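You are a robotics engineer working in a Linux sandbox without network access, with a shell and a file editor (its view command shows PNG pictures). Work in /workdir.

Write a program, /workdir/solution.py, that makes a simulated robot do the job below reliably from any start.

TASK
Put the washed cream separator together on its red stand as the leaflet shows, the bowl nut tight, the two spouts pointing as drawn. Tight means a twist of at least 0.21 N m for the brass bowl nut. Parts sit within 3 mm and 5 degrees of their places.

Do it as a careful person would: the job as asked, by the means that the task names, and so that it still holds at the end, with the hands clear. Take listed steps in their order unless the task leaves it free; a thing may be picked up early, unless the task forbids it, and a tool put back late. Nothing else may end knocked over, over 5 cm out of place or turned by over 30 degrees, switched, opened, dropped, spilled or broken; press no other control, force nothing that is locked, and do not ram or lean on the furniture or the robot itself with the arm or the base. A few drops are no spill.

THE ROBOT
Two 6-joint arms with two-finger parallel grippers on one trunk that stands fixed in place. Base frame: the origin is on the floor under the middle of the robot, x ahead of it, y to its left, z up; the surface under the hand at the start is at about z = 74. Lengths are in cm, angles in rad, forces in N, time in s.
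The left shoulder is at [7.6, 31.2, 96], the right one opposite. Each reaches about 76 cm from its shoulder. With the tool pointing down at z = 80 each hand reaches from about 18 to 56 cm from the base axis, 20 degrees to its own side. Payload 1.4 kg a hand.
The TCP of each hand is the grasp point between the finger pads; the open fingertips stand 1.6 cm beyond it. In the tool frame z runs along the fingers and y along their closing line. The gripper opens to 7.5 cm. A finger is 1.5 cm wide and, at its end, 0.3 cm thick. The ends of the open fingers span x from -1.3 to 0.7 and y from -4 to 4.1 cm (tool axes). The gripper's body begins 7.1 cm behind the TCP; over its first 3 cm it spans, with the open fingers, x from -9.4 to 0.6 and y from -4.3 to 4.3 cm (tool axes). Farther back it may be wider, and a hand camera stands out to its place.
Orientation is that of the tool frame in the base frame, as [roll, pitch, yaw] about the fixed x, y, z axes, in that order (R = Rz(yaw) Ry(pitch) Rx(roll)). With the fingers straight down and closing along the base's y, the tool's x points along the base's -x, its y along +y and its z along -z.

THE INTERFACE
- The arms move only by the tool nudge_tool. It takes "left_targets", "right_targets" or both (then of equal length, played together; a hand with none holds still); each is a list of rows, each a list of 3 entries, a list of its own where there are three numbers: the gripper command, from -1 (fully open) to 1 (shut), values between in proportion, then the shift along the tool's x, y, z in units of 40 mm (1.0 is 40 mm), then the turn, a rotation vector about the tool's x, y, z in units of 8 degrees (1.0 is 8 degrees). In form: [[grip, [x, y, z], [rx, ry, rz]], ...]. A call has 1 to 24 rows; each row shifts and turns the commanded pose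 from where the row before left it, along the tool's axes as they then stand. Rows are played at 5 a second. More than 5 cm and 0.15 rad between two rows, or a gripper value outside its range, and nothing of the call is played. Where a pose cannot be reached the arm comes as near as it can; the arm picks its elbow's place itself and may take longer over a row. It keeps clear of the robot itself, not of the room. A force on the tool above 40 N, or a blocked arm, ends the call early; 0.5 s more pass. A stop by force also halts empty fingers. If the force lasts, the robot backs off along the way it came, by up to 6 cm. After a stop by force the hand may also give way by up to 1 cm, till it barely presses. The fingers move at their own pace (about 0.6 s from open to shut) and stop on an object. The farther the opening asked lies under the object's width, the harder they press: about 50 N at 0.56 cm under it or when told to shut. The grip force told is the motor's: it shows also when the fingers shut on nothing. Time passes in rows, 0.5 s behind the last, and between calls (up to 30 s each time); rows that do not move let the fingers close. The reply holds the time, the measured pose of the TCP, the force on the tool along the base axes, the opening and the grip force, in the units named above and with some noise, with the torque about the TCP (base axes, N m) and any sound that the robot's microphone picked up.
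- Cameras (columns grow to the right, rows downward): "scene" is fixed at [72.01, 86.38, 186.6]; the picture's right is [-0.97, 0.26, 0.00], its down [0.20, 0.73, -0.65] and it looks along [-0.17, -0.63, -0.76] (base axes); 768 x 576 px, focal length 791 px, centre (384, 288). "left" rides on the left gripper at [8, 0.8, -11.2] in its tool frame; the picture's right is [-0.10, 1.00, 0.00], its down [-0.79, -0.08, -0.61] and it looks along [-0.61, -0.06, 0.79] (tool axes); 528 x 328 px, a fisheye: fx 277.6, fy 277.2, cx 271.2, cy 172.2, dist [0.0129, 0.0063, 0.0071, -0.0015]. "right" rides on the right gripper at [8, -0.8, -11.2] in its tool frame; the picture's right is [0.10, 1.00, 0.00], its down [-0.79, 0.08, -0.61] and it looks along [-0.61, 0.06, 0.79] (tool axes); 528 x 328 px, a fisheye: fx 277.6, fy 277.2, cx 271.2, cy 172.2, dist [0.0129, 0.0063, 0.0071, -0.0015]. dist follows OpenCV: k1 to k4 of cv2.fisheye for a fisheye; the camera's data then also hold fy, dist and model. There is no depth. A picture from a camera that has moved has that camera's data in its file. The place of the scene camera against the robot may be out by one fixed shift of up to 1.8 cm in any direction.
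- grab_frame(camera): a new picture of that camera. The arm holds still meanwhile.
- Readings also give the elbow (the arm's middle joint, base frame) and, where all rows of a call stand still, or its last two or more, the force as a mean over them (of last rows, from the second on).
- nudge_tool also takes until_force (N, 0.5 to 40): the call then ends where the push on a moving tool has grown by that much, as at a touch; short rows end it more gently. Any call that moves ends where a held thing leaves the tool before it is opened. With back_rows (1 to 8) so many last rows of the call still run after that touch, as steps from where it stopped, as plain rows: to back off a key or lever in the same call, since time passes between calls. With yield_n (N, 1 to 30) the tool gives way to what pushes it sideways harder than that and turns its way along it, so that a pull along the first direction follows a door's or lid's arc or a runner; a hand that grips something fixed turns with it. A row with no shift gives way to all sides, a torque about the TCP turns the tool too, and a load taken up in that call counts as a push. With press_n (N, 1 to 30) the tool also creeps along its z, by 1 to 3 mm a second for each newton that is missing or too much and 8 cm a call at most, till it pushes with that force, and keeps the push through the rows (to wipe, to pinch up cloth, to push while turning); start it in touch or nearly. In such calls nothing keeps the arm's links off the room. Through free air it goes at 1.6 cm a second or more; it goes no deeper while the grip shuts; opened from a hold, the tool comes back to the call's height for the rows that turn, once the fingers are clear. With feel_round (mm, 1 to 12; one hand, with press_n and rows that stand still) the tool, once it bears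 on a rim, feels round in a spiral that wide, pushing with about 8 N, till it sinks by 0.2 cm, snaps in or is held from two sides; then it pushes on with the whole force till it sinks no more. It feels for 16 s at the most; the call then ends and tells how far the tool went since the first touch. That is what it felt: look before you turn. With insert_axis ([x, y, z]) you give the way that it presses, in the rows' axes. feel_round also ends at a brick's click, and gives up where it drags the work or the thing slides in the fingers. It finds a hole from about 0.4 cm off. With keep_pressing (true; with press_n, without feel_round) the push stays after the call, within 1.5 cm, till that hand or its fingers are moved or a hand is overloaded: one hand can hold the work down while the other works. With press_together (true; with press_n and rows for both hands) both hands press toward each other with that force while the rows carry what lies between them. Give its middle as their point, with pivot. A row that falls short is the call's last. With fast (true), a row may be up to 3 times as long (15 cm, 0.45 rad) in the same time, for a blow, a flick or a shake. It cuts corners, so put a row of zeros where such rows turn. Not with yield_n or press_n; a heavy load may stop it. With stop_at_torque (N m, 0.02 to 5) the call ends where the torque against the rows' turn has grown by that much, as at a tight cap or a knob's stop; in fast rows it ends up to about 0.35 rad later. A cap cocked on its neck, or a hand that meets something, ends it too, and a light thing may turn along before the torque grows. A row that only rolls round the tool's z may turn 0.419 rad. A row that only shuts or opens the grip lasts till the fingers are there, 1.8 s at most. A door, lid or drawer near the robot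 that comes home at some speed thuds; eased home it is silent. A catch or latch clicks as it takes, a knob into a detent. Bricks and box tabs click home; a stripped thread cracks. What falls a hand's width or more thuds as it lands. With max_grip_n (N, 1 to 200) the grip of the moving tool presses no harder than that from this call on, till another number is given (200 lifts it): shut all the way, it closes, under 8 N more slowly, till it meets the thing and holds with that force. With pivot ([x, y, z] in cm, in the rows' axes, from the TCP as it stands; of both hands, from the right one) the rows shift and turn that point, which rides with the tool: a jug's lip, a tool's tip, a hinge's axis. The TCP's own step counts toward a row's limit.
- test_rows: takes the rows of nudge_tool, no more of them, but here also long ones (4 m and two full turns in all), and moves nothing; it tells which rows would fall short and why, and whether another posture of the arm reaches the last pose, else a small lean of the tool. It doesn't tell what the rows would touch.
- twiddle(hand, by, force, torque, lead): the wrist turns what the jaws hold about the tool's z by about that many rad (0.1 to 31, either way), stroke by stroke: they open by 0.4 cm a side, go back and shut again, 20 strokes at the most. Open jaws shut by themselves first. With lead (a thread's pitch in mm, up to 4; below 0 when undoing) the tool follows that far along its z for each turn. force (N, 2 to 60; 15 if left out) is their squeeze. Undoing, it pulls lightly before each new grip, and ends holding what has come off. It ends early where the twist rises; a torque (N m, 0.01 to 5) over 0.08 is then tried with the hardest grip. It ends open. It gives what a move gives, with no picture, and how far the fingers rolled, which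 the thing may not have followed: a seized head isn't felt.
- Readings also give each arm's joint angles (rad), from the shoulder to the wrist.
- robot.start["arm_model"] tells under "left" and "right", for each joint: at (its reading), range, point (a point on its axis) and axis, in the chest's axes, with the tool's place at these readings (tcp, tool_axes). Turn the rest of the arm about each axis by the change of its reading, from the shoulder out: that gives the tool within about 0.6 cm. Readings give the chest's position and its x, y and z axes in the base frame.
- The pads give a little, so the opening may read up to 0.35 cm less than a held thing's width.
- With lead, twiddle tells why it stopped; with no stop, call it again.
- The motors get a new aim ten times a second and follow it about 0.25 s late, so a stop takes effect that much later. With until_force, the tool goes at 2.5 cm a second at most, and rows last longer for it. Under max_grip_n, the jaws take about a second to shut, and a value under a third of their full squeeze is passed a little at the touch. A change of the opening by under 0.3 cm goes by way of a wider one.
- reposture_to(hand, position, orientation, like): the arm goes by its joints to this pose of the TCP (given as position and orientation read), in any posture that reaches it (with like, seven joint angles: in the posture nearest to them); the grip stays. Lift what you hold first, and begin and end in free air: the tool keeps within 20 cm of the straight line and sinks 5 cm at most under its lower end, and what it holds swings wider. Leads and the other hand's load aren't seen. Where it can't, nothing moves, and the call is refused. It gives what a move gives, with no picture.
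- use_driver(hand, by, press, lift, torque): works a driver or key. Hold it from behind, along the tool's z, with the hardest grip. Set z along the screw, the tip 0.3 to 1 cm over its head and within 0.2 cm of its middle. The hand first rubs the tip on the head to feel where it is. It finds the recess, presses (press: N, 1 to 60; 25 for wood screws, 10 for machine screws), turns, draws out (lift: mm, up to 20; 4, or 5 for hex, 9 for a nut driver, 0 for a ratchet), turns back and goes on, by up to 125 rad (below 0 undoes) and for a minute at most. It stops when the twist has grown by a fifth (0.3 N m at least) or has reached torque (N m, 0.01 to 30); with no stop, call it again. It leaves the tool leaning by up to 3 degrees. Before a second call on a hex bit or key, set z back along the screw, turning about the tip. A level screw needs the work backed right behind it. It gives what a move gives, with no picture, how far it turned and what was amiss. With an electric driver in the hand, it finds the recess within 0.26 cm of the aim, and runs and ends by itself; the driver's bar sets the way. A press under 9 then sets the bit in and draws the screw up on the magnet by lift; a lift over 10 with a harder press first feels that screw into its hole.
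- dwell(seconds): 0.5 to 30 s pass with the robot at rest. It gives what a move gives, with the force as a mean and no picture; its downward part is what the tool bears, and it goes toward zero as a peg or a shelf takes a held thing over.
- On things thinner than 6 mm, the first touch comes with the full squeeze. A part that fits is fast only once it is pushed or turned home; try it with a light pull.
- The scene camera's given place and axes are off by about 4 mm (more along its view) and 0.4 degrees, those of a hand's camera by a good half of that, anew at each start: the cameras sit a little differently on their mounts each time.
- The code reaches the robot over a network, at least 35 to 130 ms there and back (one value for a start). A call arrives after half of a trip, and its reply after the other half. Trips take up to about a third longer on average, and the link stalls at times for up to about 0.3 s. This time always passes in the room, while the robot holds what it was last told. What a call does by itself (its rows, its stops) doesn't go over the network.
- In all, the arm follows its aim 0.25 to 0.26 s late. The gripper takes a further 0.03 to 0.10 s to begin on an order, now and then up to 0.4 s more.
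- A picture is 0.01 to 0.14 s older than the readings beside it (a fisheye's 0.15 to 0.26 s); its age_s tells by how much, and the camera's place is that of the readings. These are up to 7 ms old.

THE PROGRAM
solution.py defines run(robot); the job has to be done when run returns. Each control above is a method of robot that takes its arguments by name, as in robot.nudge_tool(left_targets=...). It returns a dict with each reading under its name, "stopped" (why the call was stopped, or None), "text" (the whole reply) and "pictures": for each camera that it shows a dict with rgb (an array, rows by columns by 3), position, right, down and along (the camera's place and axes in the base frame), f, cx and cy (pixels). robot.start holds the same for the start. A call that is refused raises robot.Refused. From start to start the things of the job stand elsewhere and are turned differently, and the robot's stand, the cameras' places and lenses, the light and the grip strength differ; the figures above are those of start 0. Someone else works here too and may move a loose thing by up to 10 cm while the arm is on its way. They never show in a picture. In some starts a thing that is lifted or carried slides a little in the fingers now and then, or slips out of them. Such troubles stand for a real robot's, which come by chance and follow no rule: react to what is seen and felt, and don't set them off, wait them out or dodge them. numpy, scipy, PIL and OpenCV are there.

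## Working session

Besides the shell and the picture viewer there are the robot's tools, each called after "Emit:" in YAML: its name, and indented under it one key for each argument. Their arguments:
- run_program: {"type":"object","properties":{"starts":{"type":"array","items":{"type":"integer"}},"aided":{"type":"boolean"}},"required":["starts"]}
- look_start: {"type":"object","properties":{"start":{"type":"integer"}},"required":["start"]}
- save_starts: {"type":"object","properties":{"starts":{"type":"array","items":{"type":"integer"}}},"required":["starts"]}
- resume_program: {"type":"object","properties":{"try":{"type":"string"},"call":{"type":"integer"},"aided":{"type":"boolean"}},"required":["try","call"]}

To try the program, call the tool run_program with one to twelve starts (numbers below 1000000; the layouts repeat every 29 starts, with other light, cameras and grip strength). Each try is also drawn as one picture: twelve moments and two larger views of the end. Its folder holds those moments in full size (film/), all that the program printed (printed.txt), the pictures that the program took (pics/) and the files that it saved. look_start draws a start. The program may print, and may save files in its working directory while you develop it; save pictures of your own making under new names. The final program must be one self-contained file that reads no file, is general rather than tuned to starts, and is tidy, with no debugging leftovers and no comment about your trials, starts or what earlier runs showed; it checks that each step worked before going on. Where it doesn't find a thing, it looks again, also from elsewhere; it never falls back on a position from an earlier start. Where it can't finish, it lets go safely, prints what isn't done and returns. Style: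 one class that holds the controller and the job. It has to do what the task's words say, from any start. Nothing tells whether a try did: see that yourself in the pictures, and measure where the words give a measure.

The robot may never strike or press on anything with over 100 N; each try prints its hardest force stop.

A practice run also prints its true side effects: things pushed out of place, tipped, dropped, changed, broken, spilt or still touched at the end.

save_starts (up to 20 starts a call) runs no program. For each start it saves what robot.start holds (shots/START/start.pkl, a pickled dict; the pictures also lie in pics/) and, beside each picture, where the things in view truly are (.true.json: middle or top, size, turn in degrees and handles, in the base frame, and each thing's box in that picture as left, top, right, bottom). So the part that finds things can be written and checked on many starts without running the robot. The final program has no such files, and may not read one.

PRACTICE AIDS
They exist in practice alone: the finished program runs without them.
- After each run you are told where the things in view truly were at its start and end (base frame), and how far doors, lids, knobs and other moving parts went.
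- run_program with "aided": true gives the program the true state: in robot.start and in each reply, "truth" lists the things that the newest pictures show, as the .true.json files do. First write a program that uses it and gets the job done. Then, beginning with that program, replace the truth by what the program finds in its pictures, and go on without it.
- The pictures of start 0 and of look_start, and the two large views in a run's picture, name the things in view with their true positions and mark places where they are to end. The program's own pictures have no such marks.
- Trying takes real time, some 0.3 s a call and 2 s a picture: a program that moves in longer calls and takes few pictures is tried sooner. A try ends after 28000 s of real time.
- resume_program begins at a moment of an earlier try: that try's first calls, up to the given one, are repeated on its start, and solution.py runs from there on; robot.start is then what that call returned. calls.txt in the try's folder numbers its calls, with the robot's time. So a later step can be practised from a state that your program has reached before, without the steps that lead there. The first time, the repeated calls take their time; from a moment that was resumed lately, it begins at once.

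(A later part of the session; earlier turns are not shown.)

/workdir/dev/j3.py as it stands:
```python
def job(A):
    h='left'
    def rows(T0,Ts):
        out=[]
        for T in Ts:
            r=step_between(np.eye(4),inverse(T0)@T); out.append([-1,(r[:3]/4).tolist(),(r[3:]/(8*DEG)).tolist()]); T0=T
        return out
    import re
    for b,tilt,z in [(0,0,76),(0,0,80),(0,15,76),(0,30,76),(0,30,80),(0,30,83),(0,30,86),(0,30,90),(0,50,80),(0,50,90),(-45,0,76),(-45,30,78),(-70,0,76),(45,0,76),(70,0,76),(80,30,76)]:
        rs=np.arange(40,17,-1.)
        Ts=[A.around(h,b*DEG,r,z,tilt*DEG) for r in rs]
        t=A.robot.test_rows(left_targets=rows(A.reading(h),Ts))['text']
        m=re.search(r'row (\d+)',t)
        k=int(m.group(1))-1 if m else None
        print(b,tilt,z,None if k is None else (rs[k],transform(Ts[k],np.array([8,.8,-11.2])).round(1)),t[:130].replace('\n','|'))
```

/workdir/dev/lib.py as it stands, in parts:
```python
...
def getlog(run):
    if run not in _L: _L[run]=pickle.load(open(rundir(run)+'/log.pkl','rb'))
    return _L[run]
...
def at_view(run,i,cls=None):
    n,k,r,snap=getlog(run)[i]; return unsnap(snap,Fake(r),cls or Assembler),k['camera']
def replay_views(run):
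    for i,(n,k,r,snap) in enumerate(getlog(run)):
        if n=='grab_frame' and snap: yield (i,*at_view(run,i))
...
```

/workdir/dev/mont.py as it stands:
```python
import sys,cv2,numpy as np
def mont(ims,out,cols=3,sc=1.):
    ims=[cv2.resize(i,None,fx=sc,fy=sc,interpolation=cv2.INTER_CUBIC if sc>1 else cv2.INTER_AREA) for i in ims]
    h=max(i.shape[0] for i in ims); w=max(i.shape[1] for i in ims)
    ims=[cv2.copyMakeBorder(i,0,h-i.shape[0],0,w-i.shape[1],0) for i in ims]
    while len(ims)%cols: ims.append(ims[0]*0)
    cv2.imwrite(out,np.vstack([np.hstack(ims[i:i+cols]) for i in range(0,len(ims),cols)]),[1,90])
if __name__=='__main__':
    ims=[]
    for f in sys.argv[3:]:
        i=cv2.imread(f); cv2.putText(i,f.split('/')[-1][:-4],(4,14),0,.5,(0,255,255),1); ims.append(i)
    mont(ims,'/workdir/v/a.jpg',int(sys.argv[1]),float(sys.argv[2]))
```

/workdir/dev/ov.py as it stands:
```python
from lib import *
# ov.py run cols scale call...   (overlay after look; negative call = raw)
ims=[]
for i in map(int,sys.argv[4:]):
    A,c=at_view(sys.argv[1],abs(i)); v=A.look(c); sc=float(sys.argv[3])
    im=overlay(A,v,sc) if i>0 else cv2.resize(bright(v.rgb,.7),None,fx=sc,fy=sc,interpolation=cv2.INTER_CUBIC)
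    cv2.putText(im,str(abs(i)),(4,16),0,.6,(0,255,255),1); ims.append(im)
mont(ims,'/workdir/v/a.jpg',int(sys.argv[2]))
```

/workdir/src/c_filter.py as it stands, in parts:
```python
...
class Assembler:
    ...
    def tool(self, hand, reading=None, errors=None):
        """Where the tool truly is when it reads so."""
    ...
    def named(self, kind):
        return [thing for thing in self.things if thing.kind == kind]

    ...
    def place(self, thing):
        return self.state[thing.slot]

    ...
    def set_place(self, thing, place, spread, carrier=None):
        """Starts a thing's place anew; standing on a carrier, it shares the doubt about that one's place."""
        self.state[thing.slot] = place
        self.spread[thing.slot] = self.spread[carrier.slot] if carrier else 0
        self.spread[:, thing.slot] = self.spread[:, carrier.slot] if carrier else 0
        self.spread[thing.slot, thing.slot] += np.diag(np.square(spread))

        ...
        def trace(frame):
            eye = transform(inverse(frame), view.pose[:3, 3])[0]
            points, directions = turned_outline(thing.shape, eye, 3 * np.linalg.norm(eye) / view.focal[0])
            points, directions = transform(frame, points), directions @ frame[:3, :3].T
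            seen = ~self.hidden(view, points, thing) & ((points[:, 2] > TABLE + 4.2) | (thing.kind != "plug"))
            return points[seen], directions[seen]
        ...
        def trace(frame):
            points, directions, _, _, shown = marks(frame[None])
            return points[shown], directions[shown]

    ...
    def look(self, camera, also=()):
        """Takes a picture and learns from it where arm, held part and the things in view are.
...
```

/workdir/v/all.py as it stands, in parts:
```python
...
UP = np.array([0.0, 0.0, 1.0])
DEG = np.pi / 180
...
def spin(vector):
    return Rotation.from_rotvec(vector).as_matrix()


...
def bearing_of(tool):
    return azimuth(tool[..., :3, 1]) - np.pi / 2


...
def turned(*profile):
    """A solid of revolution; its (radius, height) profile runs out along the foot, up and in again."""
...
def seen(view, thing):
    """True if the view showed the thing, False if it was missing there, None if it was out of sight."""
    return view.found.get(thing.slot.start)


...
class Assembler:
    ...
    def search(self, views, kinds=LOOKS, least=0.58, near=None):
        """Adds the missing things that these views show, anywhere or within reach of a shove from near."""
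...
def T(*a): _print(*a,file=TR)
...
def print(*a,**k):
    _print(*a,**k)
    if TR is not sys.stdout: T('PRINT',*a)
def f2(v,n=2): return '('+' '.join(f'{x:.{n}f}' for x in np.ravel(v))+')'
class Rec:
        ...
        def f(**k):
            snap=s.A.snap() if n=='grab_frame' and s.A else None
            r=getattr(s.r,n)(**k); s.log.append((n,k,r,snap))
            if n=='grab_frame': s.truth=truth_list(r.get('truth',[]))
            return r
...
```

Emit:
run_program:
  starts: [5,26,6,18]
  aided: true

```text
start 5: the program ran to its end; ended at 747 s after 378 calls; force stops 0; side effects: none; picture: runs/024_start5/film.png
truly, at the start (base frame, cm): bowl base middle [48.2, -12.8, 78.4], turned 62.0 degrees; black sealing ring middle [31.8, 5.8, 75.6], turned -80.0 degrees; disc holder middle [32.8, -5.8, 76.3], turned 18.0 degrees; silver disc middle [30.4, 40.9, 77.7], turned -89.0 degrees; silver disc middle [30.5, 32.5, 77.7], turned -89.0 degrees; silver disc middle [30.9, 15.7, 77.7], turned -89.0 degrees; silver disc middle [38.8, 41.1, 77.7], turned -89.0 degrees; silver disc middle [38.9, 32.7, 77.7], turned -89.0 degrees; silver disc middle [39.1, 24.3, 77.7], turned -89.0 degrees; brass disc middle [30.7, 24.1, 78.2], turned -89.0 degrees; bowl hood middle [60.6, 5.4, 77.0], turned -150.0 degrees; white milk spout middle [54.9, 28.0, 77.3], turned 89.0 degrees; yellow cream spout middle [38.1, -32.6, 76.0], turned 10.0 degrees; blue float chamber middle [62.6, -13.6, 75.8], turned 77.0 degrees; orange float middle [52.9, -26.3, 75.0], turned -127.0 degrees; milk tank middle [70.0, -33.3, 78.2], turned -8.0 degrees
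truly, at the end (base frame, cm): bowl base middle [47.9, 3.0, 86.2], turned 86.0 degrees; black sealing ring middle [48.0, 2.9, 82.8], turned -59.0 degrees; disc holder middle [32.8, -5.8, 76.3], turned 18.0 degrees; silver disc middle [30.4, 40.9, 77.7], turned -89.0 degrees; silver disc middle [30.5, 32.5, 77.7], turned -89.0 degrees; silver disc middle [30.9, 15.7, 77.7], turned -89.0 degrees; silver disc middle [38.8, 41.1, 77.7], turned -89.0 degrees; silver disc middle [38.9, 32.7, 77.7], turned -89.0 degrees; silver disc middle [39.1, 24.3, 77.7], turned -89.0 degrees; brass disc middle [30.7, 24.1, 78.2], turned -89.0 degrees; bowl hood middle [47.9, 3.1, 86.1], turned -150.0 degrees; white milk spout middle [54.9, 28.0, 77.3], turned 89.0 degrees; yellow cream spout middle [38.1, -32.6, 76.0], turned 10.0 degrees; blue float chamber middle [62.6, -13.6, 75.8], turned 77.0 degrees; orange float middle [52.9, -26.3, 75.0], turned -127.0 degrees; milk tank middle [70.0, -33.3, 78.2], turned -8.0 degrees
calls 378 real 1099 cpu 178

start 26: the program ran to its end; ended at 674 s after 277 calls; force stops 0; side effects: none; picture: runs/024_start26/film.png
truly, at the start (base frame, cm): bowl base middle [51.7, -46.8, 78.4], turned -5.0 degrees; black sealing ring middle [27.1, -22.3, 75.6], turned -131.0 degrees; disc holder middle [20.4, -28.3, 76.3], turned -143.0 degrees; silver disc middle [53.6, 3.0, 77.7], turned -134.0 degrees; silver disc middle [47.8, -3.1, 77.7], turned -134.0 degrees; silver disc middle [36.2, -15.2, 77.7], turned -134.0 degrees; silver disc middle [59.7, -2.8, 77.7], turned -134.0 degrees; silver disc middle [53.9, -8.9, 77.7], turned -134.0 degrees; silver disc middle [48.1, -14.9, 77.7], turned -134.0 degrees; brass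 disc middle [42.0, -9.1, 78.2], turned -134.0 degrees; bowl hood middle [60.3, -38.4, 77.0], turned -134.0 degrees; white milk spout middle [65.4, -20.6, 77.3], turned -20.0 degrees; yellow cream spout middle [16.4, -48.0, 76.0], turned -172.0 degrees; blue float chamber middle [37.6, -55.4, 75.8], turned -21.0 degrees; orange float middle [26.0, -36.2, 75.0], turned -38.0 degrees; milk tank middle [28.4, -73.7, 78.2], turned -134.0 degrees
truly, at the end (base frame, cm): bowl base middle [39.6, -35.3, 86.2], turned 14.0 degrees; black sealing ring middle [39.5, -35.4, 82.8], turned 105.0 degrees; disc holder middle [20.4, -28.3, 76.3], turned -143.0 degrees; silver disc middle [53.6, 3.0, 77.7], turned -134.0 degrees; silver disc middle [47.8, -3.1, 77.7], turned -134.0 degrees; silver disc middle [36.2, -15.2, 77.7], turned -134.0 degrees; silver disc middle [59.7, -2.8, 77.7], turned -134.0 degrees; silver disc middle [53.9, -8.9, 77.7], turned -134.0 degrees; silver disc middle [48.1, -14.9, 77.7], turned -134.0 degrees; brass disc middle [42.0, -9.1, 78.2], turned -134.0 degrees; bowl hood middle [39.5, -35.4, 86.1], turned -169.0 degrees; white milk spout middle [65.4, -20.6, 77.3], turned -20.0 degrees; yellow cream spout middle [16.4, -48.0, 76.0], turned -172.0 degrees; blue float chamber middle [37.6, -55.4, 75.8], turned -21.0 degrees; orange float middle [26.0, -36.2, 75.0], turned -38.0 degrees; milk tank middle [28.4, -73.7, 78.2], turned -134.0 degrees
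Trying again: the ring has slipped out of the fingers.
calls 277 real 1075 cpu 206

start 6: the program ran to its end; ended at 918 s after 459 calls; force stops 0; side effects: none; picture: runs/024_start6/film.png
truly, at the start (base frame, cm): bowl base middle [62.3, 21.7, 78.4], turned 35.0 degrees; black sealing ring middle [44.6, 10.0, 75.6], turned -116.0 degrees; disc holder middle [59.3, -6.2, 76.3], turned -177.0 degrees; silver disc middle [42.3, 45.6, 77.7], turned -90.0 degrees; silver disc middle [42.3, 37.2, 77.7], turned -90.0 degrees; silver disc middle [42.3, 20.4, 77.7], turned -90.0 degrees; silver disc middle [50.7, 45.6, 77.7], turned -90.0 degrees; silver disc middle [50.7, 37.2, 77.7], turned -90.0 degrees; silver disc middle [50.7, 28.8, 77.7], turned -90.0 degrees; brass disc middle [42.3, 28.8, 78.2], turned -90.0 degrees; bowl hood middle [76.4, 23.5, 77.0], turned 4.0 degrees; white milk spout middle [64.5, 39.2, 77.3], turned -91.0 degrees; yellow cream spout middle [45.3, -31.5, 76.0], turned 110.0 degrees; blue float chamber middle [73.6, 2.4, 75.8], turned -180.0 degrees; orange float middle [42.6, -13.7, 75.0], turned 62.0 degrees; milk tank middle [67.4, -23.3, 78.2], turned -67.0 degrees
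truly, at the end (base frame, cm): bowl base middle [58.2, 9.7, 86.4], turned 17.0 degrees; black sealing ring middle [58.0, 8.4, 83.4], turned -116.0 degrees; disc holder middle [59.3, -6.2, 76.3], turned -177.0 degrees; silver disc middle [42.3, 45.6, 77.7], turned -90.0 degrees; silver disc middle [42.3, 37.2, 77.7], turned -90.0 degrees; silver disc middle [42.3, 20.4, 77.7], turned -90.0 degrees; silver disc middle [50.7, 45.6, 77.7], turned -90.0 degrees; silver disc middle [50.7, 37.2, 77.7], turned -90.0 degrees; silver disc middle [50.7, 28.8, 77.7], turned -90.0 degrees; brass disc middle [42.3, 28.8, 78.2], turned -90.0 degrees; bowl hood middle [58.2, 9.8, 86.3], turned -49.0 degrees; white milk spout middle [64.5, 39.2, 77.3], turned -91.0 degrees; yellow cream spout middle [45.3, -31.5, 76.0], turned 110.0 degrees; blue float chamber middle [73.6, 2.4, 75.8], turned -180.0 degrees; orange float middle [42.6, -13.7, 75.0], turned 62.0 degrees; milk tank middle [67.4, -23.3, 78.2], turned -67.0 degrees
Trying again: the fingers missed the nut.
Trying again: the fingers missed the nut.
Trying again: the fingers missed the nut.
Traceback (most recent call last):
  File "solution.py", line 1884, in run
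    try: job(A)
         ~~~^^^
  File "solution.py", line 1890, in job
    A.tighten(); A.park('left'); A.park('right'); A.look('scene')
    ~~~~~~~~~^^
  File "solution.py", line 1705, in tighten
    raise Unfinished("the bowl nut could not be tightened")
<run_path>.Unfinished: the bowl nut could not be tightened

calls 459 real 1509 cpu 181

start 18: the program ran to its end; ended at 668 s after 278 calls; force stops 1, the hardest at 51 N; side effects: none; picture: runs/024_start18/film.png
truly, at the start (base frame, cm): bowl base middle [57.7, -36.1, 78.4], turned -136.0 degrees; black sealing ring middle [33.3, -29.5, 75.6], turned -128.0 degrees; disc holder middle [54.8, -46.9, 76.3], turned 150.0 degrees; silver disc middle [56.3, 0.1, 77.7], turned -131.0 degrees; silver disc middle [50.8, -6.2, 77.7], turned -131.0 degrees; silver disc middle [39.8, -18.9, 77.7], turned -131.0 degrees; silver disc middle [62.6, -5.4, 77.7], turned -131.0 degrees; silver disc middle [57.1, -11.7, 77.7], turned -131.0 degrees; silver disc middle [51.6, -18.1, 77.7], turned -131.0 degrees; brass disc middle [45.3, -12.6, 78.2], turned -131.0 degrees; bowl hood middle [66.9, -41.1, 77.0], turned -59.0 degrees; white milk spout middle [78.9, -34.4, 77.3], turned 138.0 degrees; yellow cream spout middle [18.1, -49.7, 76.0], turned -52.0 degrees; blue float chamber middle [42.7, -60.3, 75.8], turned -77.0 degrees; orange float middle [27.2, -39.4, 75.0], turned -66.0 degrees; milk tank middle [29.0, -72.1, 78.2], turned -135.0 degrees
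truly, at the end (base frame, cm): bowl base middle [43.2, -38.9, 86.2], turned -137.0 degrees; black sealing ring middle [43.2, -39.0, 82.8], turned -98.0 degrees; disc holder middle [54.8, -46.9, 76.3], turned 150.0 degrees; silver disc middle [56.3, 0.1, 77.7], turned -131.0 degrees; silver disc middle [50.8, -6.2, 77.7], turned -131.0 degrees; silver disc middle [39.8, -18.9, 77.7], turned -131.0 degrees; silver disc middle [62.6, -5.4, 77.7], turned -131.0 degrees; silver disc middle [57.1, -11.7, 77.7], turned -131.0 degrees; silver disc middle [51.6, -18.1, 77.7], turned -131.0 degrees; brass disc middle [45.3, -12.6, 78.2], turned -131.0 degrees; bowl hood middle [43.1, -39.0, 86.1], turned -50.0 degrees; white milk spout middle [78.9, -34.4, 77.3], turned 138.0 degrees; yellow cream spout middle [18.1, -49.7, 76.0], turned -52.0 degrees; blue float chamber middle [42.7, -60.3, 75.8], turned -77.0 degrees; orange float middle [27.2, -39.4, 75.0], turned -66.0 degrees; milk tank middle [29.0, -72.1, 78.2], turned -135.0 degrees
calls 278 real 984 cpu 196
```

```bash
cd /workdir; grep -h "MISFIT\|TURNPLAN\|PRINT" runs/024_*/trace.txt | cut -c1-150; cat > dev/nut.py <<'E'
import sys,re
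for run in sys.argv[1:]:
    L=open(f'/workdir/runs/{run}/trace.txt').read().split('TURNPLAN',1)[1].split('\n'); print(run); o=''
    for l in L:
        if ' shut ' in l: o=l.split()[0]+' w'+re.search(r' w([\d.]+) g([\d.]+)',l)[1]+' g'+re.search(r' w([\d.]+) g([\d.]+)',l)[2]; nxt=True
        elif ' screw ' in l and o and nxt: m=re.search(r'F(\(.*?\)) Tz(\S+) w(\S+) g\S+ (.*)',l); o+=f' | F{m[1]} Tz{m[2]} w{m[3]} '+re.sub(r'.*row (\d+).*?: the (\w+).*',r'STOP\1 \2',m[4])[:30]; nxt=False
        elif 'LOOK' in l and o:
            m=re.search(r'nut\((.*?)\)(.*)',l); print(o,'|',m[1].split()[2],m[2][:70].replace('base','b')); o=''
        elif 'PRINT' in l or 'TURNPLAN' in l: print(l[:100])
E
python dev/nut.py 024_start5 024_start26 024_start18
```

```text
MISFIT base 0.84 (-0.14 0.08 0.25) lean (0.6)
MISFIT ring 1.21 (0.07 -0.05 0.34) lean (3.6)
MISFIT ring 0.74 (-0.27 0.10 0.07) lean (2.2)
MISFIT hood 0.67 (-0.01 0.06 0.20) lean (0.4)
MISFIT nut 0.42 (0.13 0.05 0.13) lean (0.6)
TURNPLAN cost 16.3 turner right tilt 0 from 14 by 120 | hold tilt 78 askew 2 back 2.5 1.3s
PRINT calls 278 real 984 cpu 196
MISFIT base 0.73 (-0.08 0.08 0.22) lean (0.2)
PRINT Trying again: the ring has slipped out of the fingers.
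MISFIT ring 0.51 (-0.04 0.03 0.15) lean (0.2)
MISFIT hood 0.59 (-0.04 0.12 0.18) lean (0.5)
MISFIT nut 0.32 (0.09 0.01 0.10) lean (0.7)
TURNPLAN cost 2.1 turner right tilt 0 from -1 by 100 | hold tilt 78 askew 3 back 0.4 0.7s
PRINT calls 277 real 1075 cpu 206
MISFIT base 0.39 (-0.09 -0.06 0.12) lean (0.1)
MISFIT ring 0.76 (-0.15 0.04 0.23) lean (2.3)
MISFIT hood 0.47 (-0.11 0.14 0.14) lean (0.7)
MISFIT nut 0.36 (-0.02 0.03 0.11) lean (0.7)
TURNPLAN cost 2.7 turner left tilt 58 from 2 by 70 | hold tilt 78 askew 62 back 0.4 2.0s
PRINT calls 378 real 1099 cpu 178
MISFIT base 0.40 (-0.09 -0.01 0.12) lean (0.0)
MISFIT ring 1.43 (0.24 0.09 0.28) lean (4.3)
MISFIT ring 0.23 (-0.04 0.06 0.07) lean (0.2)
MISFIT hood 0.27 (-0.04 0.00 0.05) lean (0.8)
MISFIT nut 0.18 (0.08 0.00 0.03) lean (0.3)
TURNPLAN cost 3.2 turner right tilt 78 from 54 by 60 | hold tilt 78 askew -67 back 0.4 1.3s
PRINT Trying again: the fingers missed the nut.
TURNPLAN cost 3.2 turner right tilt 78 from 53 by 60 | hold tilt 78 askew -68 back 0.4 0.8s
PRINT Trying again: the fingers missed the nut.
TURNPLAN cost 3.2 turner right tilt 78 from 53 by 60 | hold tilt 78 askew -67 back 0.4 0.7s
PRINT Trying again: the fingers missed the nut.
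PRINT Traceback (most recent call last):
PRINT calls 459 real 1509 cpu 181
024_start5
146 w6.69 g50.9 | 90.16  b(48.0 3.0 81.8) t1 y85.0
153 w2.85 g51.3 | F(6 -2 2) Tz0.0/0.06 w2.85  | 90.13  b(48.0 3.0 81.8) t0 y86.0
160 w2.87 g51.1 | F(-3 -0 1) Tz0.09/-0.03 w2.87  | 90.11  b(48.0 3.0 81.8) t0 y86.0
167 w2.87 g51.1 | F(3 -1 5) Tz0.04/0.01 w2.86  | 90.05  b(48.0 3.0 81.8) t0 y86.0
174 w2.79 g51.1 | F(7 -0 2) Tz-0.02/-0.01 w2.79  | 90.06  b(48.0 3.0 81.8) t0 y86.0
180 w2.85 g51.2 | F(1 -1 3) Tz0.07/-0.04 w2.85  | 90.03  b(48.0 3.0 81.8) t0 y86.0
186 w2.88 g51.0 | F(2 -0 2) Tz0.06/-0.01 w2.88  | 89.97  b(48.0 3.0 81.8) t0 y86.0
193 w2.8 g51.5 | F(4 -2 3) Tz0.06/0.02 w2.8  | 89.98  b(48.0 3.0 81.8) t0 y86.0
200 w2.87 g51.1 | F(3 -1 5) Tz0.05/-0.02 w2.87  | 89.92  b(48.0 3.0 81.8) t0 y86.0
207 w2.87 g50.7 | F(1 -1 4) Tz0.08/-0.02 w2.87  | 89.90  b(48.0 3.0 81.8) t0 y86.0
214 w2.82 g51.0 | F(3 -1 4) Tz0.07/-0.02 w2.82  | 89.88  b(48.0 3.0 81.8) t0 y86.0
221 w2.87 g50.9 | F(-6 -2 -3) Tz0.07/-0.06 w2.87  | 89.86  b(48.0 3.0 81.8) t0 y86.0
227 w2.86 g51.0 | F(4 -2 1) Tz0.01/0.02 w2.86  | 89.83  b(48.0 3.1 81.8) t0 y86.0
234 w2.86 g50.7 | F(5 -1 3) Tz0.03/0.01 w2.84  | 89.81  b(48.0 3.0 81.8) t0 y86.0
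240 w2.85 g50.7 | F(4 -1 2) Tz0.05/-0.03 w2.85  | 89.74  b(48.0 3.0 81.8) t0 y86.0
246 w2.9 g51.3 | F(-4 0 3) Tz0.05/-0.01 w2.9  | 89.73  b(48.0 3.0 81.8) t0 y86.0
252 w2.83 g50.9 | F(-4 -1 -0) Tz0.06/0.02 w2.83  | 89.70  b(48.0 3.0 81.8) t0 y86.0
258 w2.82 g50.8 | F(-4 -2 -1) Tz0.04/-0.01 w2.86  | 89.67  b(48.0 3.0 81.8) t0 y86.0
264 w2.87 g50.9 | F(3 -0 4) Tz0.06/0.0 w2.87  | 89.66  b(48.0 3.0 81.8) t0 y86.0
271 w2.85 g51.2 | F(-6 -2 -0) Tz0.08/0.02 w2.84  | 89.63  b(48.0 3.0 81.8) t0 y86.0
278 w2.83 g51.2 | F(6 -1 3) Tz0.06/0.03 w2.82  | 89.58  b(48.0 3.0 81.8) t0 y86.0
285 w2.87 g50.5 | F(-4 0 -0) Tz0.05/-0.01 w2.87  | 89.57  b(48.0 3.0 81.8) t0 y86.0
291 w2.86 g51.2 | F(4 -1 2) Tz0.02/-0.04 w2.86  | 89.54  b(48.0 3.0 81.8) t0 y86.0
298 w2.82 g50.6 | F(6 -1 3) Tz0.0/0.03 w2.82  | 89.52  b(48.0 3.0 81.8) t0 y86.0
304 w2.88 g51.4 | F(2 -2 1) Tz0.06/0.03 w2.88  | 89.49  b(48.0 3.0 81.8) t0 y86.0
310 w2.86 g51.3 | F(3 -3 0) Tz0.03/0.05 w2.86  | 89.46  b(48.0 3.0 81.8) t0 y86.0
317 w2.8 g51.0 | F(5 -2 3) Tz0.03/0.04 w2.8  | 89.43  b(48.0 3.0 81.8) t0 y86.0
323 w2.86 g50.7 | F(-1 -2 0) Tz0.05/0.0 w2.86  | 89.40  b(48.0 3.0 81.8) t0 y86.0
330 w2.88 g51.1 | F(0 -1 1) Tz0.08/-0.03 w2.88  | 89.33  b(48.0 3.1 81.8) t0 y86.0
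337 w2.82 g50.7 | F(-4 -0 2) Tz0.05/0.0 w2.82  | 89.30  b(48.0 3.0 81.8) t0 y86.0
343 w2.85 g50.9 | F(-6 0 -1) Tz0.05/0.01 w2.84  | 89.21  b(48.0 3.0 81.8) t0 y86.0
350 w2.89 g50.9 | F(-4 0 1) Tz0.05/0.0 w2.89  | 89.18  b(48.0 3.0 81.8) t0 y86.0
357 w2.84 g51.3 | F(4 -1 0) Tz-0.1/-0.02 w2.83 STOP4 torque | 89.19  b(48.0 3.1 81.8) t1 y86.0
364 w2.9 g50.9 | F(-0 0 -0) Tz-0.14/0.12 w2.9 STOP2 torque | 89.14  b(48.0 3.1 81.8) t1 y86.0
PRINT calls 378 real 1099 cpu 178
024_start26
126 w6.84 g52.4 | 90.32  b(39.8 -35.4 81.7) t3 y7.0
131 w2.82 g52.8 | F(2 -1 4) Tz0.06/-0.01 w2.83  | 90.22  b(39.8 -35.4 81.7) t2 y7.0
137 w2.84 g53.2 | F(-0 0 3) Tz0.07/-0.02 w2.83  | 90.17  b(39.8 -35.4 81.7) t2 y7.0
143 w2.9 g53.3 | F(4 -2 7) Tz0.07/0.02 w2.9  | 90.09  b(39.7 -35.4 81.7) t2 y7.0
149 w2.85 g53.1 | F(4 -2 5) Tz0.05/-0.02 w2.84  | 90.00  b(39.8 -35.4 81.7) t2 y8.0
155 w2.85 g53.8 | F(5 -1 5) Tz0.11/-0.02 w2.85  | 89.99  b(39.7 -35.4 81.7) t2 y8.0
160 w2.88 g52.7 | F(4 -1 6) Tz0.07/-0.01 w2.88  | 89.95  b(39.8 -35.4 81.7) t2 y8.0
166 w2.89 g52.7 | F(-3 -0 2) Tz0.08/-0.03 w2.89  | 89.89  b(39.8 -35.3 81.7) t2 y8.0
173 w2.84 g52.7 | F(7 1 -0) Tz0.05/0.01 w2.84  | 89.81  b(39.8 -35.3 81.7) t2 y8.0
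179 w2.88 g52.9 | F(3 -1 6) Tz0.07/-0.05 w2.87  | 89.75  b(39.8 -35.3 81.7) t2 y8.0
185 w2.92 g53.0 | F(4 -2 2) Tz0.08/-0.03 w2.9  | 89.65  b(39.8 -35.3 81.7) t2 y9.0
192 w2.84 g53.1 | F(-2 1 4) Tz0.06/-0.02 w2.83  | 89.67  b(39.7 -35.3 81.7) t2 y9.0
198 w2.87 g52.9 | F(4 -1 5) Tz0.09/-0.04 w2.87  | 89.59  b(39.7 -35.3 81.7) t2 y10.0
204 w2.92 g53.0 | F(2 -0 4) Tz0.03/-0.01 w2.89  | 89.54  b(39.7 -35.3 81.7) t2 y10.0
210 w2.89 g52.5 | F(1 -1 4) Tz0.06/-0.02 w2.85  | 89.47  b(39.7 -35.2 81.7) t2 y10.0
216 w2.84 g52.9 | F(3 -1 7) Tz0.05/-0.07 w2.83  | 89.35  b(39.7 -35.2 81.7) t2 y11.0
222 w2.9 g53.2 | F(2 -2 8) Tz0.04/-0.03 w2.9  | 89.34  b(39.7 -35.2 81.7) t2 y11.0
228 w2.89 g52.6 | F(3 -2 6) Tz0.07/-0.03 w2.86  | 89.32  b(39.7 -35.2 81.7) t2 y12.0
234 w2.88 g53.2 | F(4 -1 4) Tz0.07/-0.04 w2.88  | 89.25  b(39.6 -35.2 81.7) t2 y13.0
240 w2.89 g52.9 | F(4 -1 6) Tz0.06/-0.08 w2.89  | 89.27  b(39.6 -35.2 81.7) t2 y13.0
246 w2.92 g53.1 | F(-3 2 0) Tz0.02/-0.08 w2.91  | 89.27  b(39.6 -35.2 81.8) t2 y14.0
252 w2.83 g52.9 | F(4 -0 2) Tz0.13/-0.07 w2.85  | 89.24  b(39.6 -35.2 81.8) t1 y15.0
258 w2.9 g52.7 | F(-4 2 0) Tz-0.12/0.02 w2.8 STOP16 torque | 89.21  b(39.6 -35.3 81.8) t1 y15.0
264 w2.82 g53.3 | F(-4 0 -0) Tz-0.19/0.08 w2.85 STOP3 torque | 89.18  b(39.6 -35.3 81.8) t0 y14.0
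PRINT calls 277 real 1075 cpu 206
024_start18
145 w6.69 g58.9 | 90.26  b(43.1 -38.9 81.8) t0 y-138.0
150 w2.88 g59.2 | F(0 -1 6) Tz0.07/0.03 w2.88  | 90.06  b(43.2 -39.0 81.8) t0 y-138.0
156 w2.89 g58.7 | F(3 -3 9) Tz0.08/0.06 w2.89  | 89.94  b(43.2 -38.9 81.8) t0 y-138.0
162 w2.87 g59.4 | F(3 -3 3) Tz0.09/0.06 w2.87  | 89.84  b(43.2 -38.9 81.8) t0 y-138.0
168 w2.89 g58.2 | F(2 -4 8) Tz0.04/0.18 w2.88  | 89.87  b(43.2 -38.9 81.8) t0 y-137.0
174 w2.88 g59.1 | F(1 -0 9) Tz0.05/0.17 w2.88  | 89.77  b(43.2 -38.9 81.8) t0 y-137.0
180 w2.87 g59.7 | F(-4 1 4) Tz0.01/0.1 w2.87  | 89.71  b(43.1 -38.9 81.8) t0 y-137.0
186 w2.86 g58.8 | F(3 -1 5) Tz0.04/0.15 w2.84  | 89.67  b(43.1 -38.9 81.8) t0 y-137.0
192 w2.87 g58.7 | F(3 -2 10) Tz0.08/0.13 w2.83  | 89.59  b(43.2 -38.9 81.8) t0 y-137.0
199 w2.83 g58.7 | F(3 -2 5) Tz0.05/0.18 w2.83  | 89.56  b(43.2 -38.9 81.8) t0 y-137.0
205 w2.84 g58.9 | F(-0 -3 8) Tz0.03/0.04 w2.84  | 89.49  b(43.2 -38.9 81.8) t0 y-137.0
211 w2.84 g59.4 | F(-1 -1 8) Tz0.05/0.1 w2.84  | 89.42  b(43.1 -38.9 81.8) t0 y-137.0
217 w2.82 g59.0 | F(3 -2 8) Tz0.08/0.19 w2.82  | 89.46  b(43.1 -38.9 81.8) t0 y-137.0
223 w2.86 g58.8 | F(2 -2 10) Tz0.08/0.17 w2.86  | 89.42  b(43.1 -38.9 81.8) t0 y-137.0
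229 w2.82 g59.1 | F(4 -2 5) Tz0.07/0.23 w2.82  | 89.40  b(43.2 -38.9 81.8) t0 y-137.0
235 w2.81 g58.8 | F(2 -1 6) Tz0.04/0.18 w2.81  | 89.42  b(43.1 -38.9 81.8) t0 y-137.0
241 w2.83 g58.7 | F(3 -1 5) Tz0.06/0.19 w2.83  | 89.37  b(43.1 -38.9 81.8) t0 y-137.0
247 w2.8 g59.4 | F(2 -2 7) Tz0.08/0.16 w2.8  | 89.34  b(43.1 -38.9 81.8) t0 y-137.0
253 w2.86 g58.7 | F(-2 0 5) Tz0.09/0.05 w2.86  | 89.42  b(43.1 -39.0 81.8) t0 y-137.0
259 w2.83 g59.4 | F(-2 1 -0) Tz-0.12/0.14 w2.83 STOP5 torque | 89.39  b(43.1 -38.9 81.8) t1 y-137.0
265 w2.9 g58.6 | F(-1 0 0) Tz-0.15/0.08 w2.89 STOP3 torque | 89.32  b(43.2 -38.9 81.8) t1 y-137.0
PRINT calls 278 real 984 cpu 196
```

```bash
cd /workdir; python dev/nut.py 024_start6 | cut -c1-130 | awk 'NR<4 || NR%3==0 || NR>24'; grep -B9 -A14 "ring has slipped" runs/024_start26/trace.txt | cut -c1-200; grep -B2 -A2 "passed its limit" runs/024_start18/trace.txt | cut -c1-330; cd dev; python - <<'E'
from lib import *
L=getlog('024_start5'); print(L[358][2]['text'][:330]); 
E
```

```text
024_start6
142 w6.88 g53.8 | 90.02  b(58.0 8.0 81.8) t0 y24.0
149 w2.91 g53.9 | F(2 1 0) Tz0.07/-0.01 w2.91  | 90.02  b(57.9 7.9 81.8) t1 y24.0
165 w2.82 g54.5 | F(1 0 -1) Tz0.06/-0.03 w2.82  | 89.90  b(57.9 7.9 81.8) t0 y24.0
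183 w2.86 g54.1 | F(6 3 -0) Tz0.06/0.01 w2.86  | 89.86  b(57.9 7.8 81.7) t2 y24.0
202 w2.82 g53.7 | F(5 2 -0) Tz0.08/0.03 w2.82  | 89.85  b(57.9 7.9 81.7) t1 y23.0
221 w2.82 g54.2 | F(6 2 -1) Tz0.1/0.07 w2.82  | 89.68  b(57.9 7.8 81.7) t2 y23.0
239 w2.82 g53.9 | F(-3 -1 1) Tz0.09/-0.09 w2.82  | 89.54  b(58.0 8.0 81.8) t1 y23.0
258 w2.81 g53.7 | F(-9 -5 4) Tz0.1/-0.14 w2.81  | 89.17  b(58.1 8.3 81.6) t4 y22.0
PRINT Trying again: the fingers missed the nut.
TURNPLAN cost 3.2 turner right tilt 78 from 53 by 60 | hold tilt 78 askew -68 back 0.4 0.8s
277 w0.0 g38.9 | 89.03  b(58.0 8.0 81.8) t0 y16.0
291 w6.71 g53.7 | 89.04  b(58.1 8.0 81.8) t0 y16.0
297 w2.85 g53.7 | F(-4 -3 2) Tz0.09/-0.07 w2.85  | 89.08  b(58.1 8.1 81.6) t3 y16.0
303 w2.86 g54.3 | F(-6 -3 5) Tz0.14/-0.19 w2.83  | 89.03  b(58.2 8.5 81.3) t8 y15.0
310 w3.22 g53.6 | F(-9 -5 4) Tz0.21/-0.16 w3.22  | 88.94  b(58.2 8.6 81.3) t9 y15.0
317 w3.18 g54.0 | F(-6 -3 0) Tz-0.04/0.01 w0.0 STOP4 held | 88.94  b(58.2 9.5 80.7) t20 y13.0
PRINT Trying again: the fingers missed the nut.
TURNPLAN cost 3.2 turner right tilt 78 from 53 by 60 | hold tilt 78 askew -67 back 0.4 0.7s
322 w0.0 g42.0 | 89.14  b(58.0 8.0 81.8) t0 y15.0
335 w6.71 g54.0 | 89.30  b(58.0 8.0 81.8) t0 y15.0
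342 w2.82 g53.7 | F(-5 -4 2) Tz0.01/0.0 w2.85  | 89.24  b(58.1 8.0 81.7) t1 y15.0
348 w2.85 g53.9 | F(-4 -4 1) Tz0.1/-0.09 w2.85  | 89.30  b(58.1 8.0 81.7) t1 y15.0
354 w2.83 g53.4 | F(-6 -4 0) Tz0.08/-0.07 w2.82  | 89.33  b(58.0 8.0 81.7) t1 y15.0
360 w2.84 g54.4 | F(-2 -1 1) Tz0.07/-0.04 w2.84  | 89.32  b(58.0 8.0 81.7) t1 y15.0
365 w2.84 g54.1 | F(-3 -2 1) Tz0.06/-0.05 w2.84  | 89.33  b(58.1 8.0 81.7) t1 y15.0
372 w2.84 g54.2 | F(-3 -2 0) Tz0.13/-0.1 w2.84  | 89.27  b(58.0 8.0 81.7) t1 y15.0
377 w2.83 g53.8 | F(-5 -3 1) Tz0.07/-0.05 w2.83  | 89.16  b(58.1 8.1 81.7) t2 y15.0
382 w2.83 g54.6 | F(-7 -5 2) Tz0.11/-0.07 w2.83  | 89.06  b(58.1 8.1 81.7) t2 y15.0
388 w2.84 g53.9 | F(-4 -2 3) Tz0.13/-0.07 w2.83  | 89.03  b(58.1 8.1 81.7) t3 y15.0
394 w2.82 g54.3 | F(-3 -2 3) Tz0.11/-0.11 w2.81  | 88.91  b(58.1 8.2 81.6) t3 y15.0
400 w3.19 g53.8 | F(-8 -5 4) Tz0.18/-0.12 w3.18  | 88.82  b(58.1 8.4 81.5) t6 y14.0
407 w3.22 g53.5 | F(-6 -3 0) Tz0.05/-0.04 w3.22 STOP7 torque | 88.72  b(58.2 8.4 81.4) t7 y15.0
413 w3.23 g53.8 | F(-3 -1 4) Tz0.23/-0.22 w3.19  | 88.79  b(58.2 8.4 81.4) t7 y15.0
420 w3.2 g53.5 | F(-6 -3 3) Tz0.24/-0.22 w3.2  | 88.78  b(58.2 8.5 81.4) t7 y15.0
427 w3.23 g53.9 | F(-6 -4 2) Tz-0.03/0.01 w3.23 STOP8 torque | 88.69  b(58.3 8.5 81.3) t9 y15.0
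433 w3.19 g53.9 | F(-0 0 2) Tz0.2/-0.13 w3.19  | 88.72  b(58.3 8.5 81.3) t8 y15.0
439 w3.13 g53.9 | F(-3 -2 0) Tz-0.05/-0.03 w2.85 STOP8 torque | 88.77  b(58.4 8.6 81.1) t11 y15.0
445 w3.01 g54.6 | F(-1 -0 2) Tz0.03/-0.01 w0.0  | 89.05  b(58.4 9.6 80.6) t22 y14.0
PRINT Trying again: the fingers missed the nut.
PRINT Traceback (most recent call last):
PRINT calls 459 real 1509 cpu 181
CK 0 39
STEP ring t 122
PLAN ring right cost 0.16 tilt 45 askew 60 floor 0.1 (-0.8 -0.0 1.5) 1.1s
    route risk 0.33 legs 3 top 94 1.1s
40   r travel (26.7 -23.3 79.4) miss (-0.11 0.16 0.03) (0.3 -0.0 0.2) F(0 0 1) Tz0.01/0.03 w7.5 g0.1 
41 LOOK right ok 6 lost ['yellow spout0.07', 'tank0.11'] True 0.52 ring(26.85 -22.62 75.38) TRUE(0.25 0.32 0.02) tilt0
42   r pick (26.7 -23.4 77.8) miss (0.05 0.00 0.04) (0.3 -0.0 -0.0) F(0 -0 2) Tz-0.01/-0.01 w7.5 g0.1 
43   r pick (26.7 -23.4 76.9) miss (0.06 0.05 -0.01) (0.0 -0.1 0.1) F(-0 1 3) Tz-0.04/0.01 w7.5 g0.1 
44   r shut F(0 0 1) Tz-0.01/0.0 w6.44 g7.6 
PRINT Trying again: the ring has slipped out of the fingers.
46   r open F(-1 -1 0) Tz0.02/0.01 w7.49 g0.1 
47   r recover (26.7 -23.2 82.5) miss (0.06 0.08 0.06) (-0.1 -0.1 0.0) F(-0 0 -2) Tz-0.01/0.01 w7.49 g0.1 
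    route risk 0.12 legs 2 top 100 0.7s
49   r travel (17.0 -53.6 100.0) miss (-0.06 -0.02 0.01) (0.1 0.3 -0.3) F(-2 3 -2) Tz0.05/0.0 w7.49 g0.0 
50 LOOK scene ok 17 lost [] None - ring(39.43 -35.72 82.65) TRUE(-12.33 13.52 -7.25) tilt0
    route risk 0.56 legs 2 top 100 2.5s
51   r travel (26.9 -22.5 96.0) miss (0.09 -0.06 -0.05) (-0.2 -0.1 0.3) F(2 0 1) Tz-0.03/-0.02 w7.49 g0.0 
52 LOOK right ok 8 lost [] None - ring(39.42 -35.64 82.76) TRUE(-12.32 13.44 -7.36) tilt0
PLAN ring right cost 0.48 tilt 40 askew 80 floor 0.1 (-0.7 -0.0 1.6) 0.6s
    route risk 0.50 legs 2 top 96 3.4s
53   r travel (26.9 -23.1 79.4) miss (0.09 -0.02 -0.04) (0.3 -0.1 -0.2) F(-1 1 1) Tz-0.02/-0.02 w7.49 g0.0 
54 LOOK right ok 7 lost ['chamber0.11', 'tank0.07'] True 0.61 ring(26.82 -22.41 75.40) TRUE(0.28 0.21 -0.00) tilt0
55   r pick (26.9 -23.1 77.9) miss (-0.05 -0.01 0.00) (0.0 0.2 -0.0) F(-1 -0 2) Tz0.01/0.03 w7.49 g0.1 
56   r pick (26.9 -23.1 77.0) miss (-0.06 0.03 0.03) (0.0 0.1 0.1) F(-1 0 2) Tz0.02/-0.03 w7.49 g0.0 
144   l settle (41.5 -37.3 82.8) miss (0.09 -0.20 3.81) (1.6 0.6 0.2) F(-0 -1 10) Tz-0.13/-0.02 w7.49 g0.0 
145   l shut F(-1 1 11) Tz-0.02/-0.01 w6.69 g58.9 
146   l steady_bowl (41.4 -37.2 81.2) miss (-0.13 0.19 -0.75) (2.1 1.2 -0.1) F(-9 13 14) Tz0.04/-0.03 w6.69 g58.6 stopped in row 4 (left hand): the force on the tool passed its limit at 51 N (the readings are from after the stop); the commanded pose is now the mea
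    route risk 0.67 legs 2 top 100 2.5s
147   r travel (42.4 -39.4 95.2) miss (-0.12 0.06 -0.28) (0.0 0.2 0.5) F(-4 1 -2) Tz-0.04/-0.1 w4.38 g0.0 
time_s: 707.7
left_position: [48.24, 4.17, 89.09]
left_orientation: [-2.971, 0.93, 2.47]
left_wrist_force: [4.4, -1.3, 0.4]
left_ft_torque: [0.06, 0.06, -0.1]
left_width: 2.83
left_grip_force: 51.0
left_joint angles: [0.445, 0.405, 0.0, 1.957, -0.113, 1.222, -0.143]
left_elbow: [17.0, 24.71, 120.45]
right_position: [47.91, 1.58,
```

```bash
cd /workdir; sed -n '/TURNPLAN/,$p' runs/024_start18/trace.txt | head -24 | cut -c1-170; grep "LOOK" runs/024_start6/trace.txt | awk '$1>140 && $1<280' | cut -c1-110 | awk 'NR%2==0'; cd dev; python ov.py 024_start6 3 1.2 $(grep "LOOK right" ../runs/024_start6/trace.txt | awk '$1>145 && $1<270 {print $1}' | awk 'NR==2||NR==15||NR==19' | xargs) >/dev/null
```

```text
TURNPLAN cost 16.3 turner right tilt 0 from 14 by 120 | hold tilt 78 askew 2 back 2.5 1.3s
    route risk 0.58 legs 2 top 100 0.6s
133   r travel (17.0 -53.6 100.0) miss (-0.10 -0.04 -0.11) (-0.2 0.3 0.2) F(-1 3 -2) Tz-0.04/0.04 w7.47 g0.1 
    route risk 0.55 legs 3 top 101 2.7s
135   l travel (38.5 -32.1 84.1) miss (-0.02 -0.10 -0.23) (0.2 0.1 -0.4) F(-2 7 1) Tz0.01/0.01 w7.5 g0.1 
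136 LOOK left ok 8 lost ['plug0.24', 'hood0.38', 'white spout0.17'] True 0.46 nut(42.74 -39.26 90.34) base(43.1 -38.9 81.8) t0 y-142.0
137   l steady_bowl (39.8 -34.2 83.6) miss (-0.11 0.09 -0.01) (0.1 0.0 -0.0) F(-4 7 2) Tz0.01/-0.02 w7.5 g0.1 
138 LOOK left ok 7 lost ['stand0.26', 'hood0.40'] None - nut(42.72 -39.44 90.31) base(43.1 -38.9 81.8) t0 y-142.0
139   l settle (39.8 -34.3 83.6) miss (0.19 -0.25 0.74) (-0.9 -0.2 0.1) F(4 -8 -2) Tz0.06/-0.04 w7.5 g0.1 
140   l settle (39.8 -34.3 83.6) miss (-0.03 0.10 -0.18) (0.0 0.2 0.0) F(-0 3 -2) Tz0.0/-0.02 w7.5 g0.1 
141   l settle (39.8 -34.3 83.6) miss (-0.01 0.04 -0.04) (0.2 0.0 0.3) F(-0 1 -0) Tz-0.01/-0.06 w7.5 g0.0 
142   l steady_bowl (41.5 -37.3 82.8) miss (0.07 -0.01 0.31) (1.8 0.6 0.1) F(-2 5 2) Tz-0.01/0.02 w7.5 g0.0 stopped in row 13 (left hand): the force on the tool changed b
143   l settle (41.5 -37.3 82.8) miss (0.13 -0.05 0.63) (1.0 0.3 0.1) F(-2 4 8) Tz0.01/-0.01 w7.5 g0.1 
144   l settle (41.5 -37.3 82.8) miss (0.09 -0.20 3.81) (1.6 0.6 0.2) F(-0 -1 10) Tz-0.13/-0.02 w7.49 g0.0 
145   l shut F(-1 1 11) Tz-0.02/-0.01 w6.69 g58.9 
146   l steady_bowl (41.4 -37.2 81.2) miss (-0.13 0.19 -0.75) (2.1 1.2 -0.1) F(-9 13 14) Tz0.04/-0.03 w6.69 g58.6 stopped in row 4 (left hand): the force on the tool pass
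    route risk 0.67 legs 2 top 100 2.5s
147   r travel (42.4 -39.4 95.2) miss (-0.12 0.06 -0.28) (0.0 0.2 0.5) F(-4 1 -2) Tz-0.04/-0.1 w4.38 g0.0 
148 LOOK right ok 13 lost [] True 0.58 nut(42.63 -39.55 90.26) base(43.1 -38.9 81.8) t0 y-138.0
149   r screw (42.3 -39.6 92.1) miss (-0.05 0.01 -0.17) (-0.0 0.2 -0.2) F(3 -1 1) Tz-0.02/-0.07 w4.38 g0.2 
150   r shut F(-1 0 -0) Tz0.0/-0.09 w2.88 g59.2 
151   r screw (42.8 -39.3 91.9) miss (-0.12 -0.04 -0.27) (-0.3 0.3 -0.7) F(0 -1 6) Tz0.07/0.03 w2.88 g59.4 
152   r open F(-0 -1 1) Tz0.0/-0.03 w4.38 g0.1 
153   r screw (42.3 -39.6 92.1) miss (-0.22 0.05 -0.24) (-0.1 0.3 0.6) F(3 -1 -0) Tz-0.04/-0.08 w4.38 g0.0 
153 LOOK right ok 4 lost ['yellow spout0.08', 'tank0.07'] True 0.39 nut(57.90 8.41 90.02) base(57.9 7.9 81.8) 
163 LOOK right ok 4 lost ['yellow spout0.07', 'tank0.02'] True 0.36 nut(57.86 8.46 89.93) base(57.9 8.0 81.8) 
175 LOOK right ok 4 lost ['yellow spout0.07', 'tank0.03'] True 0.38 nut(57.79 8.42 89.92) base(57.9 7.9 81.8) 
187 LOOK right ok 4 lost ['yellow spout0.09', 'tank0.06'] True 0.37 nut(57.78 8.30 89.86) base(57.9 7.8 81.7) 
200 LOOK right ok 4 lost ['yellow spout0.09', 'tank0.12'] True 0.40 nut(57.83 8.60 89.82) base(57.9 7.8 81.7) 
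212 LOOK right ok 4 lost ['yellow spout0.06', 'tank0.06'] True 0.40 nut(57.78 8.44 89.76) base(57.9 7.9 81.8) 
225 LOOK right ok 4 lost ['yellow spout0.07', 'tank0.04'] True 0.40 nut(57.87 8.41 89.68) base(57.9 7.8 81.7) 
237 LOOK right ok 4 lost ['yellow spout0.06', 'tank0.06'] True 0.50 nut(57.91 8.37 89.51) base(57.9 7.9 81.8) 
250 LOOK right ok 4 lost ['yellow spout0.08', 'tank0.05'] True 0.41 nut(57.96 8.18 89.36) base(58.0 8.0 81.8) 
262 LOOK right ok 6 lost ['yellow spout0.05', 'tank0.10'] True 0.64 nut(58.07 8.31 89.17) base(58.1 8.3 81.6) 
275 LOOK right ok 6 lost ['yellow spout0.07', 'tank0.10'] True 0.54 nut(58.25 8.51 89.03) base(58.2 8.4 81.4) 
```

View /workdir/v/a.jpg

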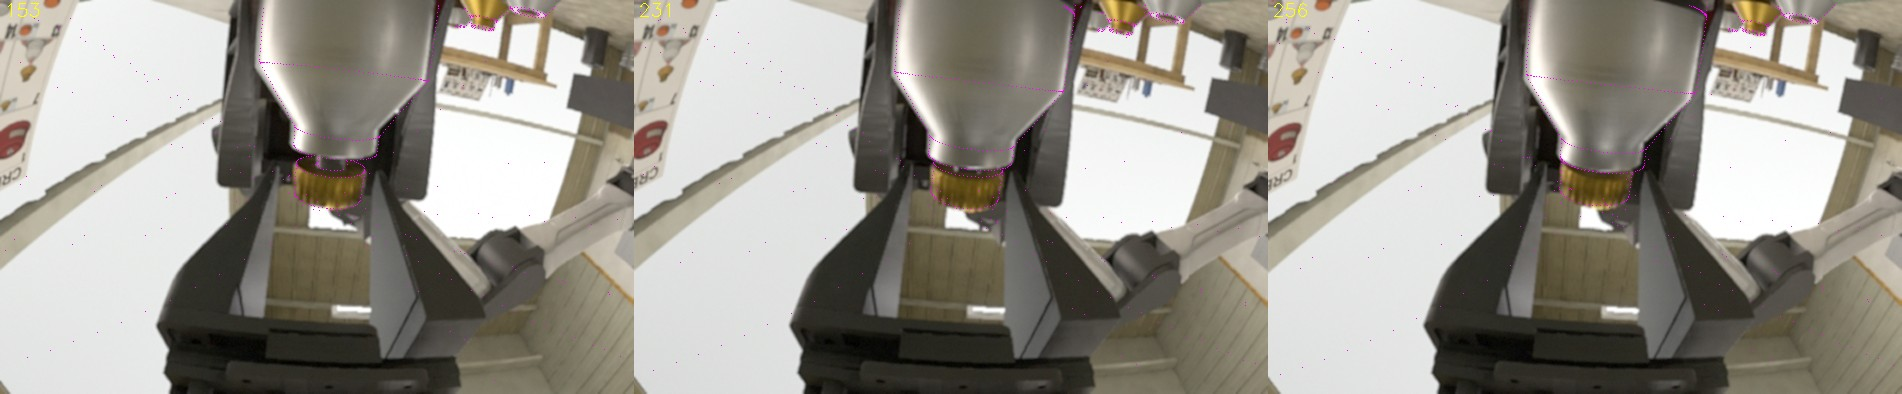

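```bash
cd /workdir/dev; cat > q.py <<'E'
from lib import *
L=getlog('024_start18')
for i in range(135,148):
    r=L[i][2]; print(i,L[i][0][:5],len(L[i][1].get('left_targets',[])),r['left_position'],r['left_joint angles'],r['left_wrist_force'])
print([l for l in getlog('024_start5')[358][2]['text'].split('\n') if 'stopped' in l])
data=[]
for run in ('024_start5','024_start26','024_start18','024_start6'):
    n=0
    for i,A,c in replay_views(run):
        if c=='scene' or not A.named('nut') or not A.named('nut')[0].fitted: continue
        n+=1
        if n in (1,2,4,5,7,9): data.append((run,i))
for ro,h in ((1.42,1.3),(1.46,1.3),(1.5,1.3),(1.5,1.4)):
    sh=turned((.62,0),(ro,0),(ro,h),(.62,h)); o=[]
    for run,i in data:
        A,c=at_view(run,i); t=A.named('nut')[0]; b=A.named('base')[0]; t.shape=sh; A.set_place(t,A.place(t),(.5,.5,.3),b)
        v=A.look(c); T=A.tool(c); f=v.fits.get(t.slot.start)
        if not seen(v,t): continue
        o.append(np.r_[spin(-bearing_of(T)*UP)@(A.place(t)-A.place(b)),f.score,np.arccos(-T[2,2])/DEG])
    o=np.array(o); print(ro,h,len(o),f2(np.median(o,0)),f2(np.std(o,0)),f2(o[:,0],1))
print(f2(o[:,-1],0))
E
python q.py
```

```text
135 nudge 17 [39.29, -31.98, 85.14] [1.089, 1.138, 0.0, 1.203, -0.565, 1.625, 0.026] [-2.3, 6.9, 1.3]Traceback (most recent call last):
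  File "/workdir/dev/q.py", line 4, in <module>
    r=L[i][2]; print(i,L[i][0][:5],len(L[i][1].get('left_targets',[])),r['left_position'],r['left_joint angles'],r['left_wrist_force'])
                                                                       ~^^^^^^^^^^^^^^^^^
KeyError: 'left_position'
```

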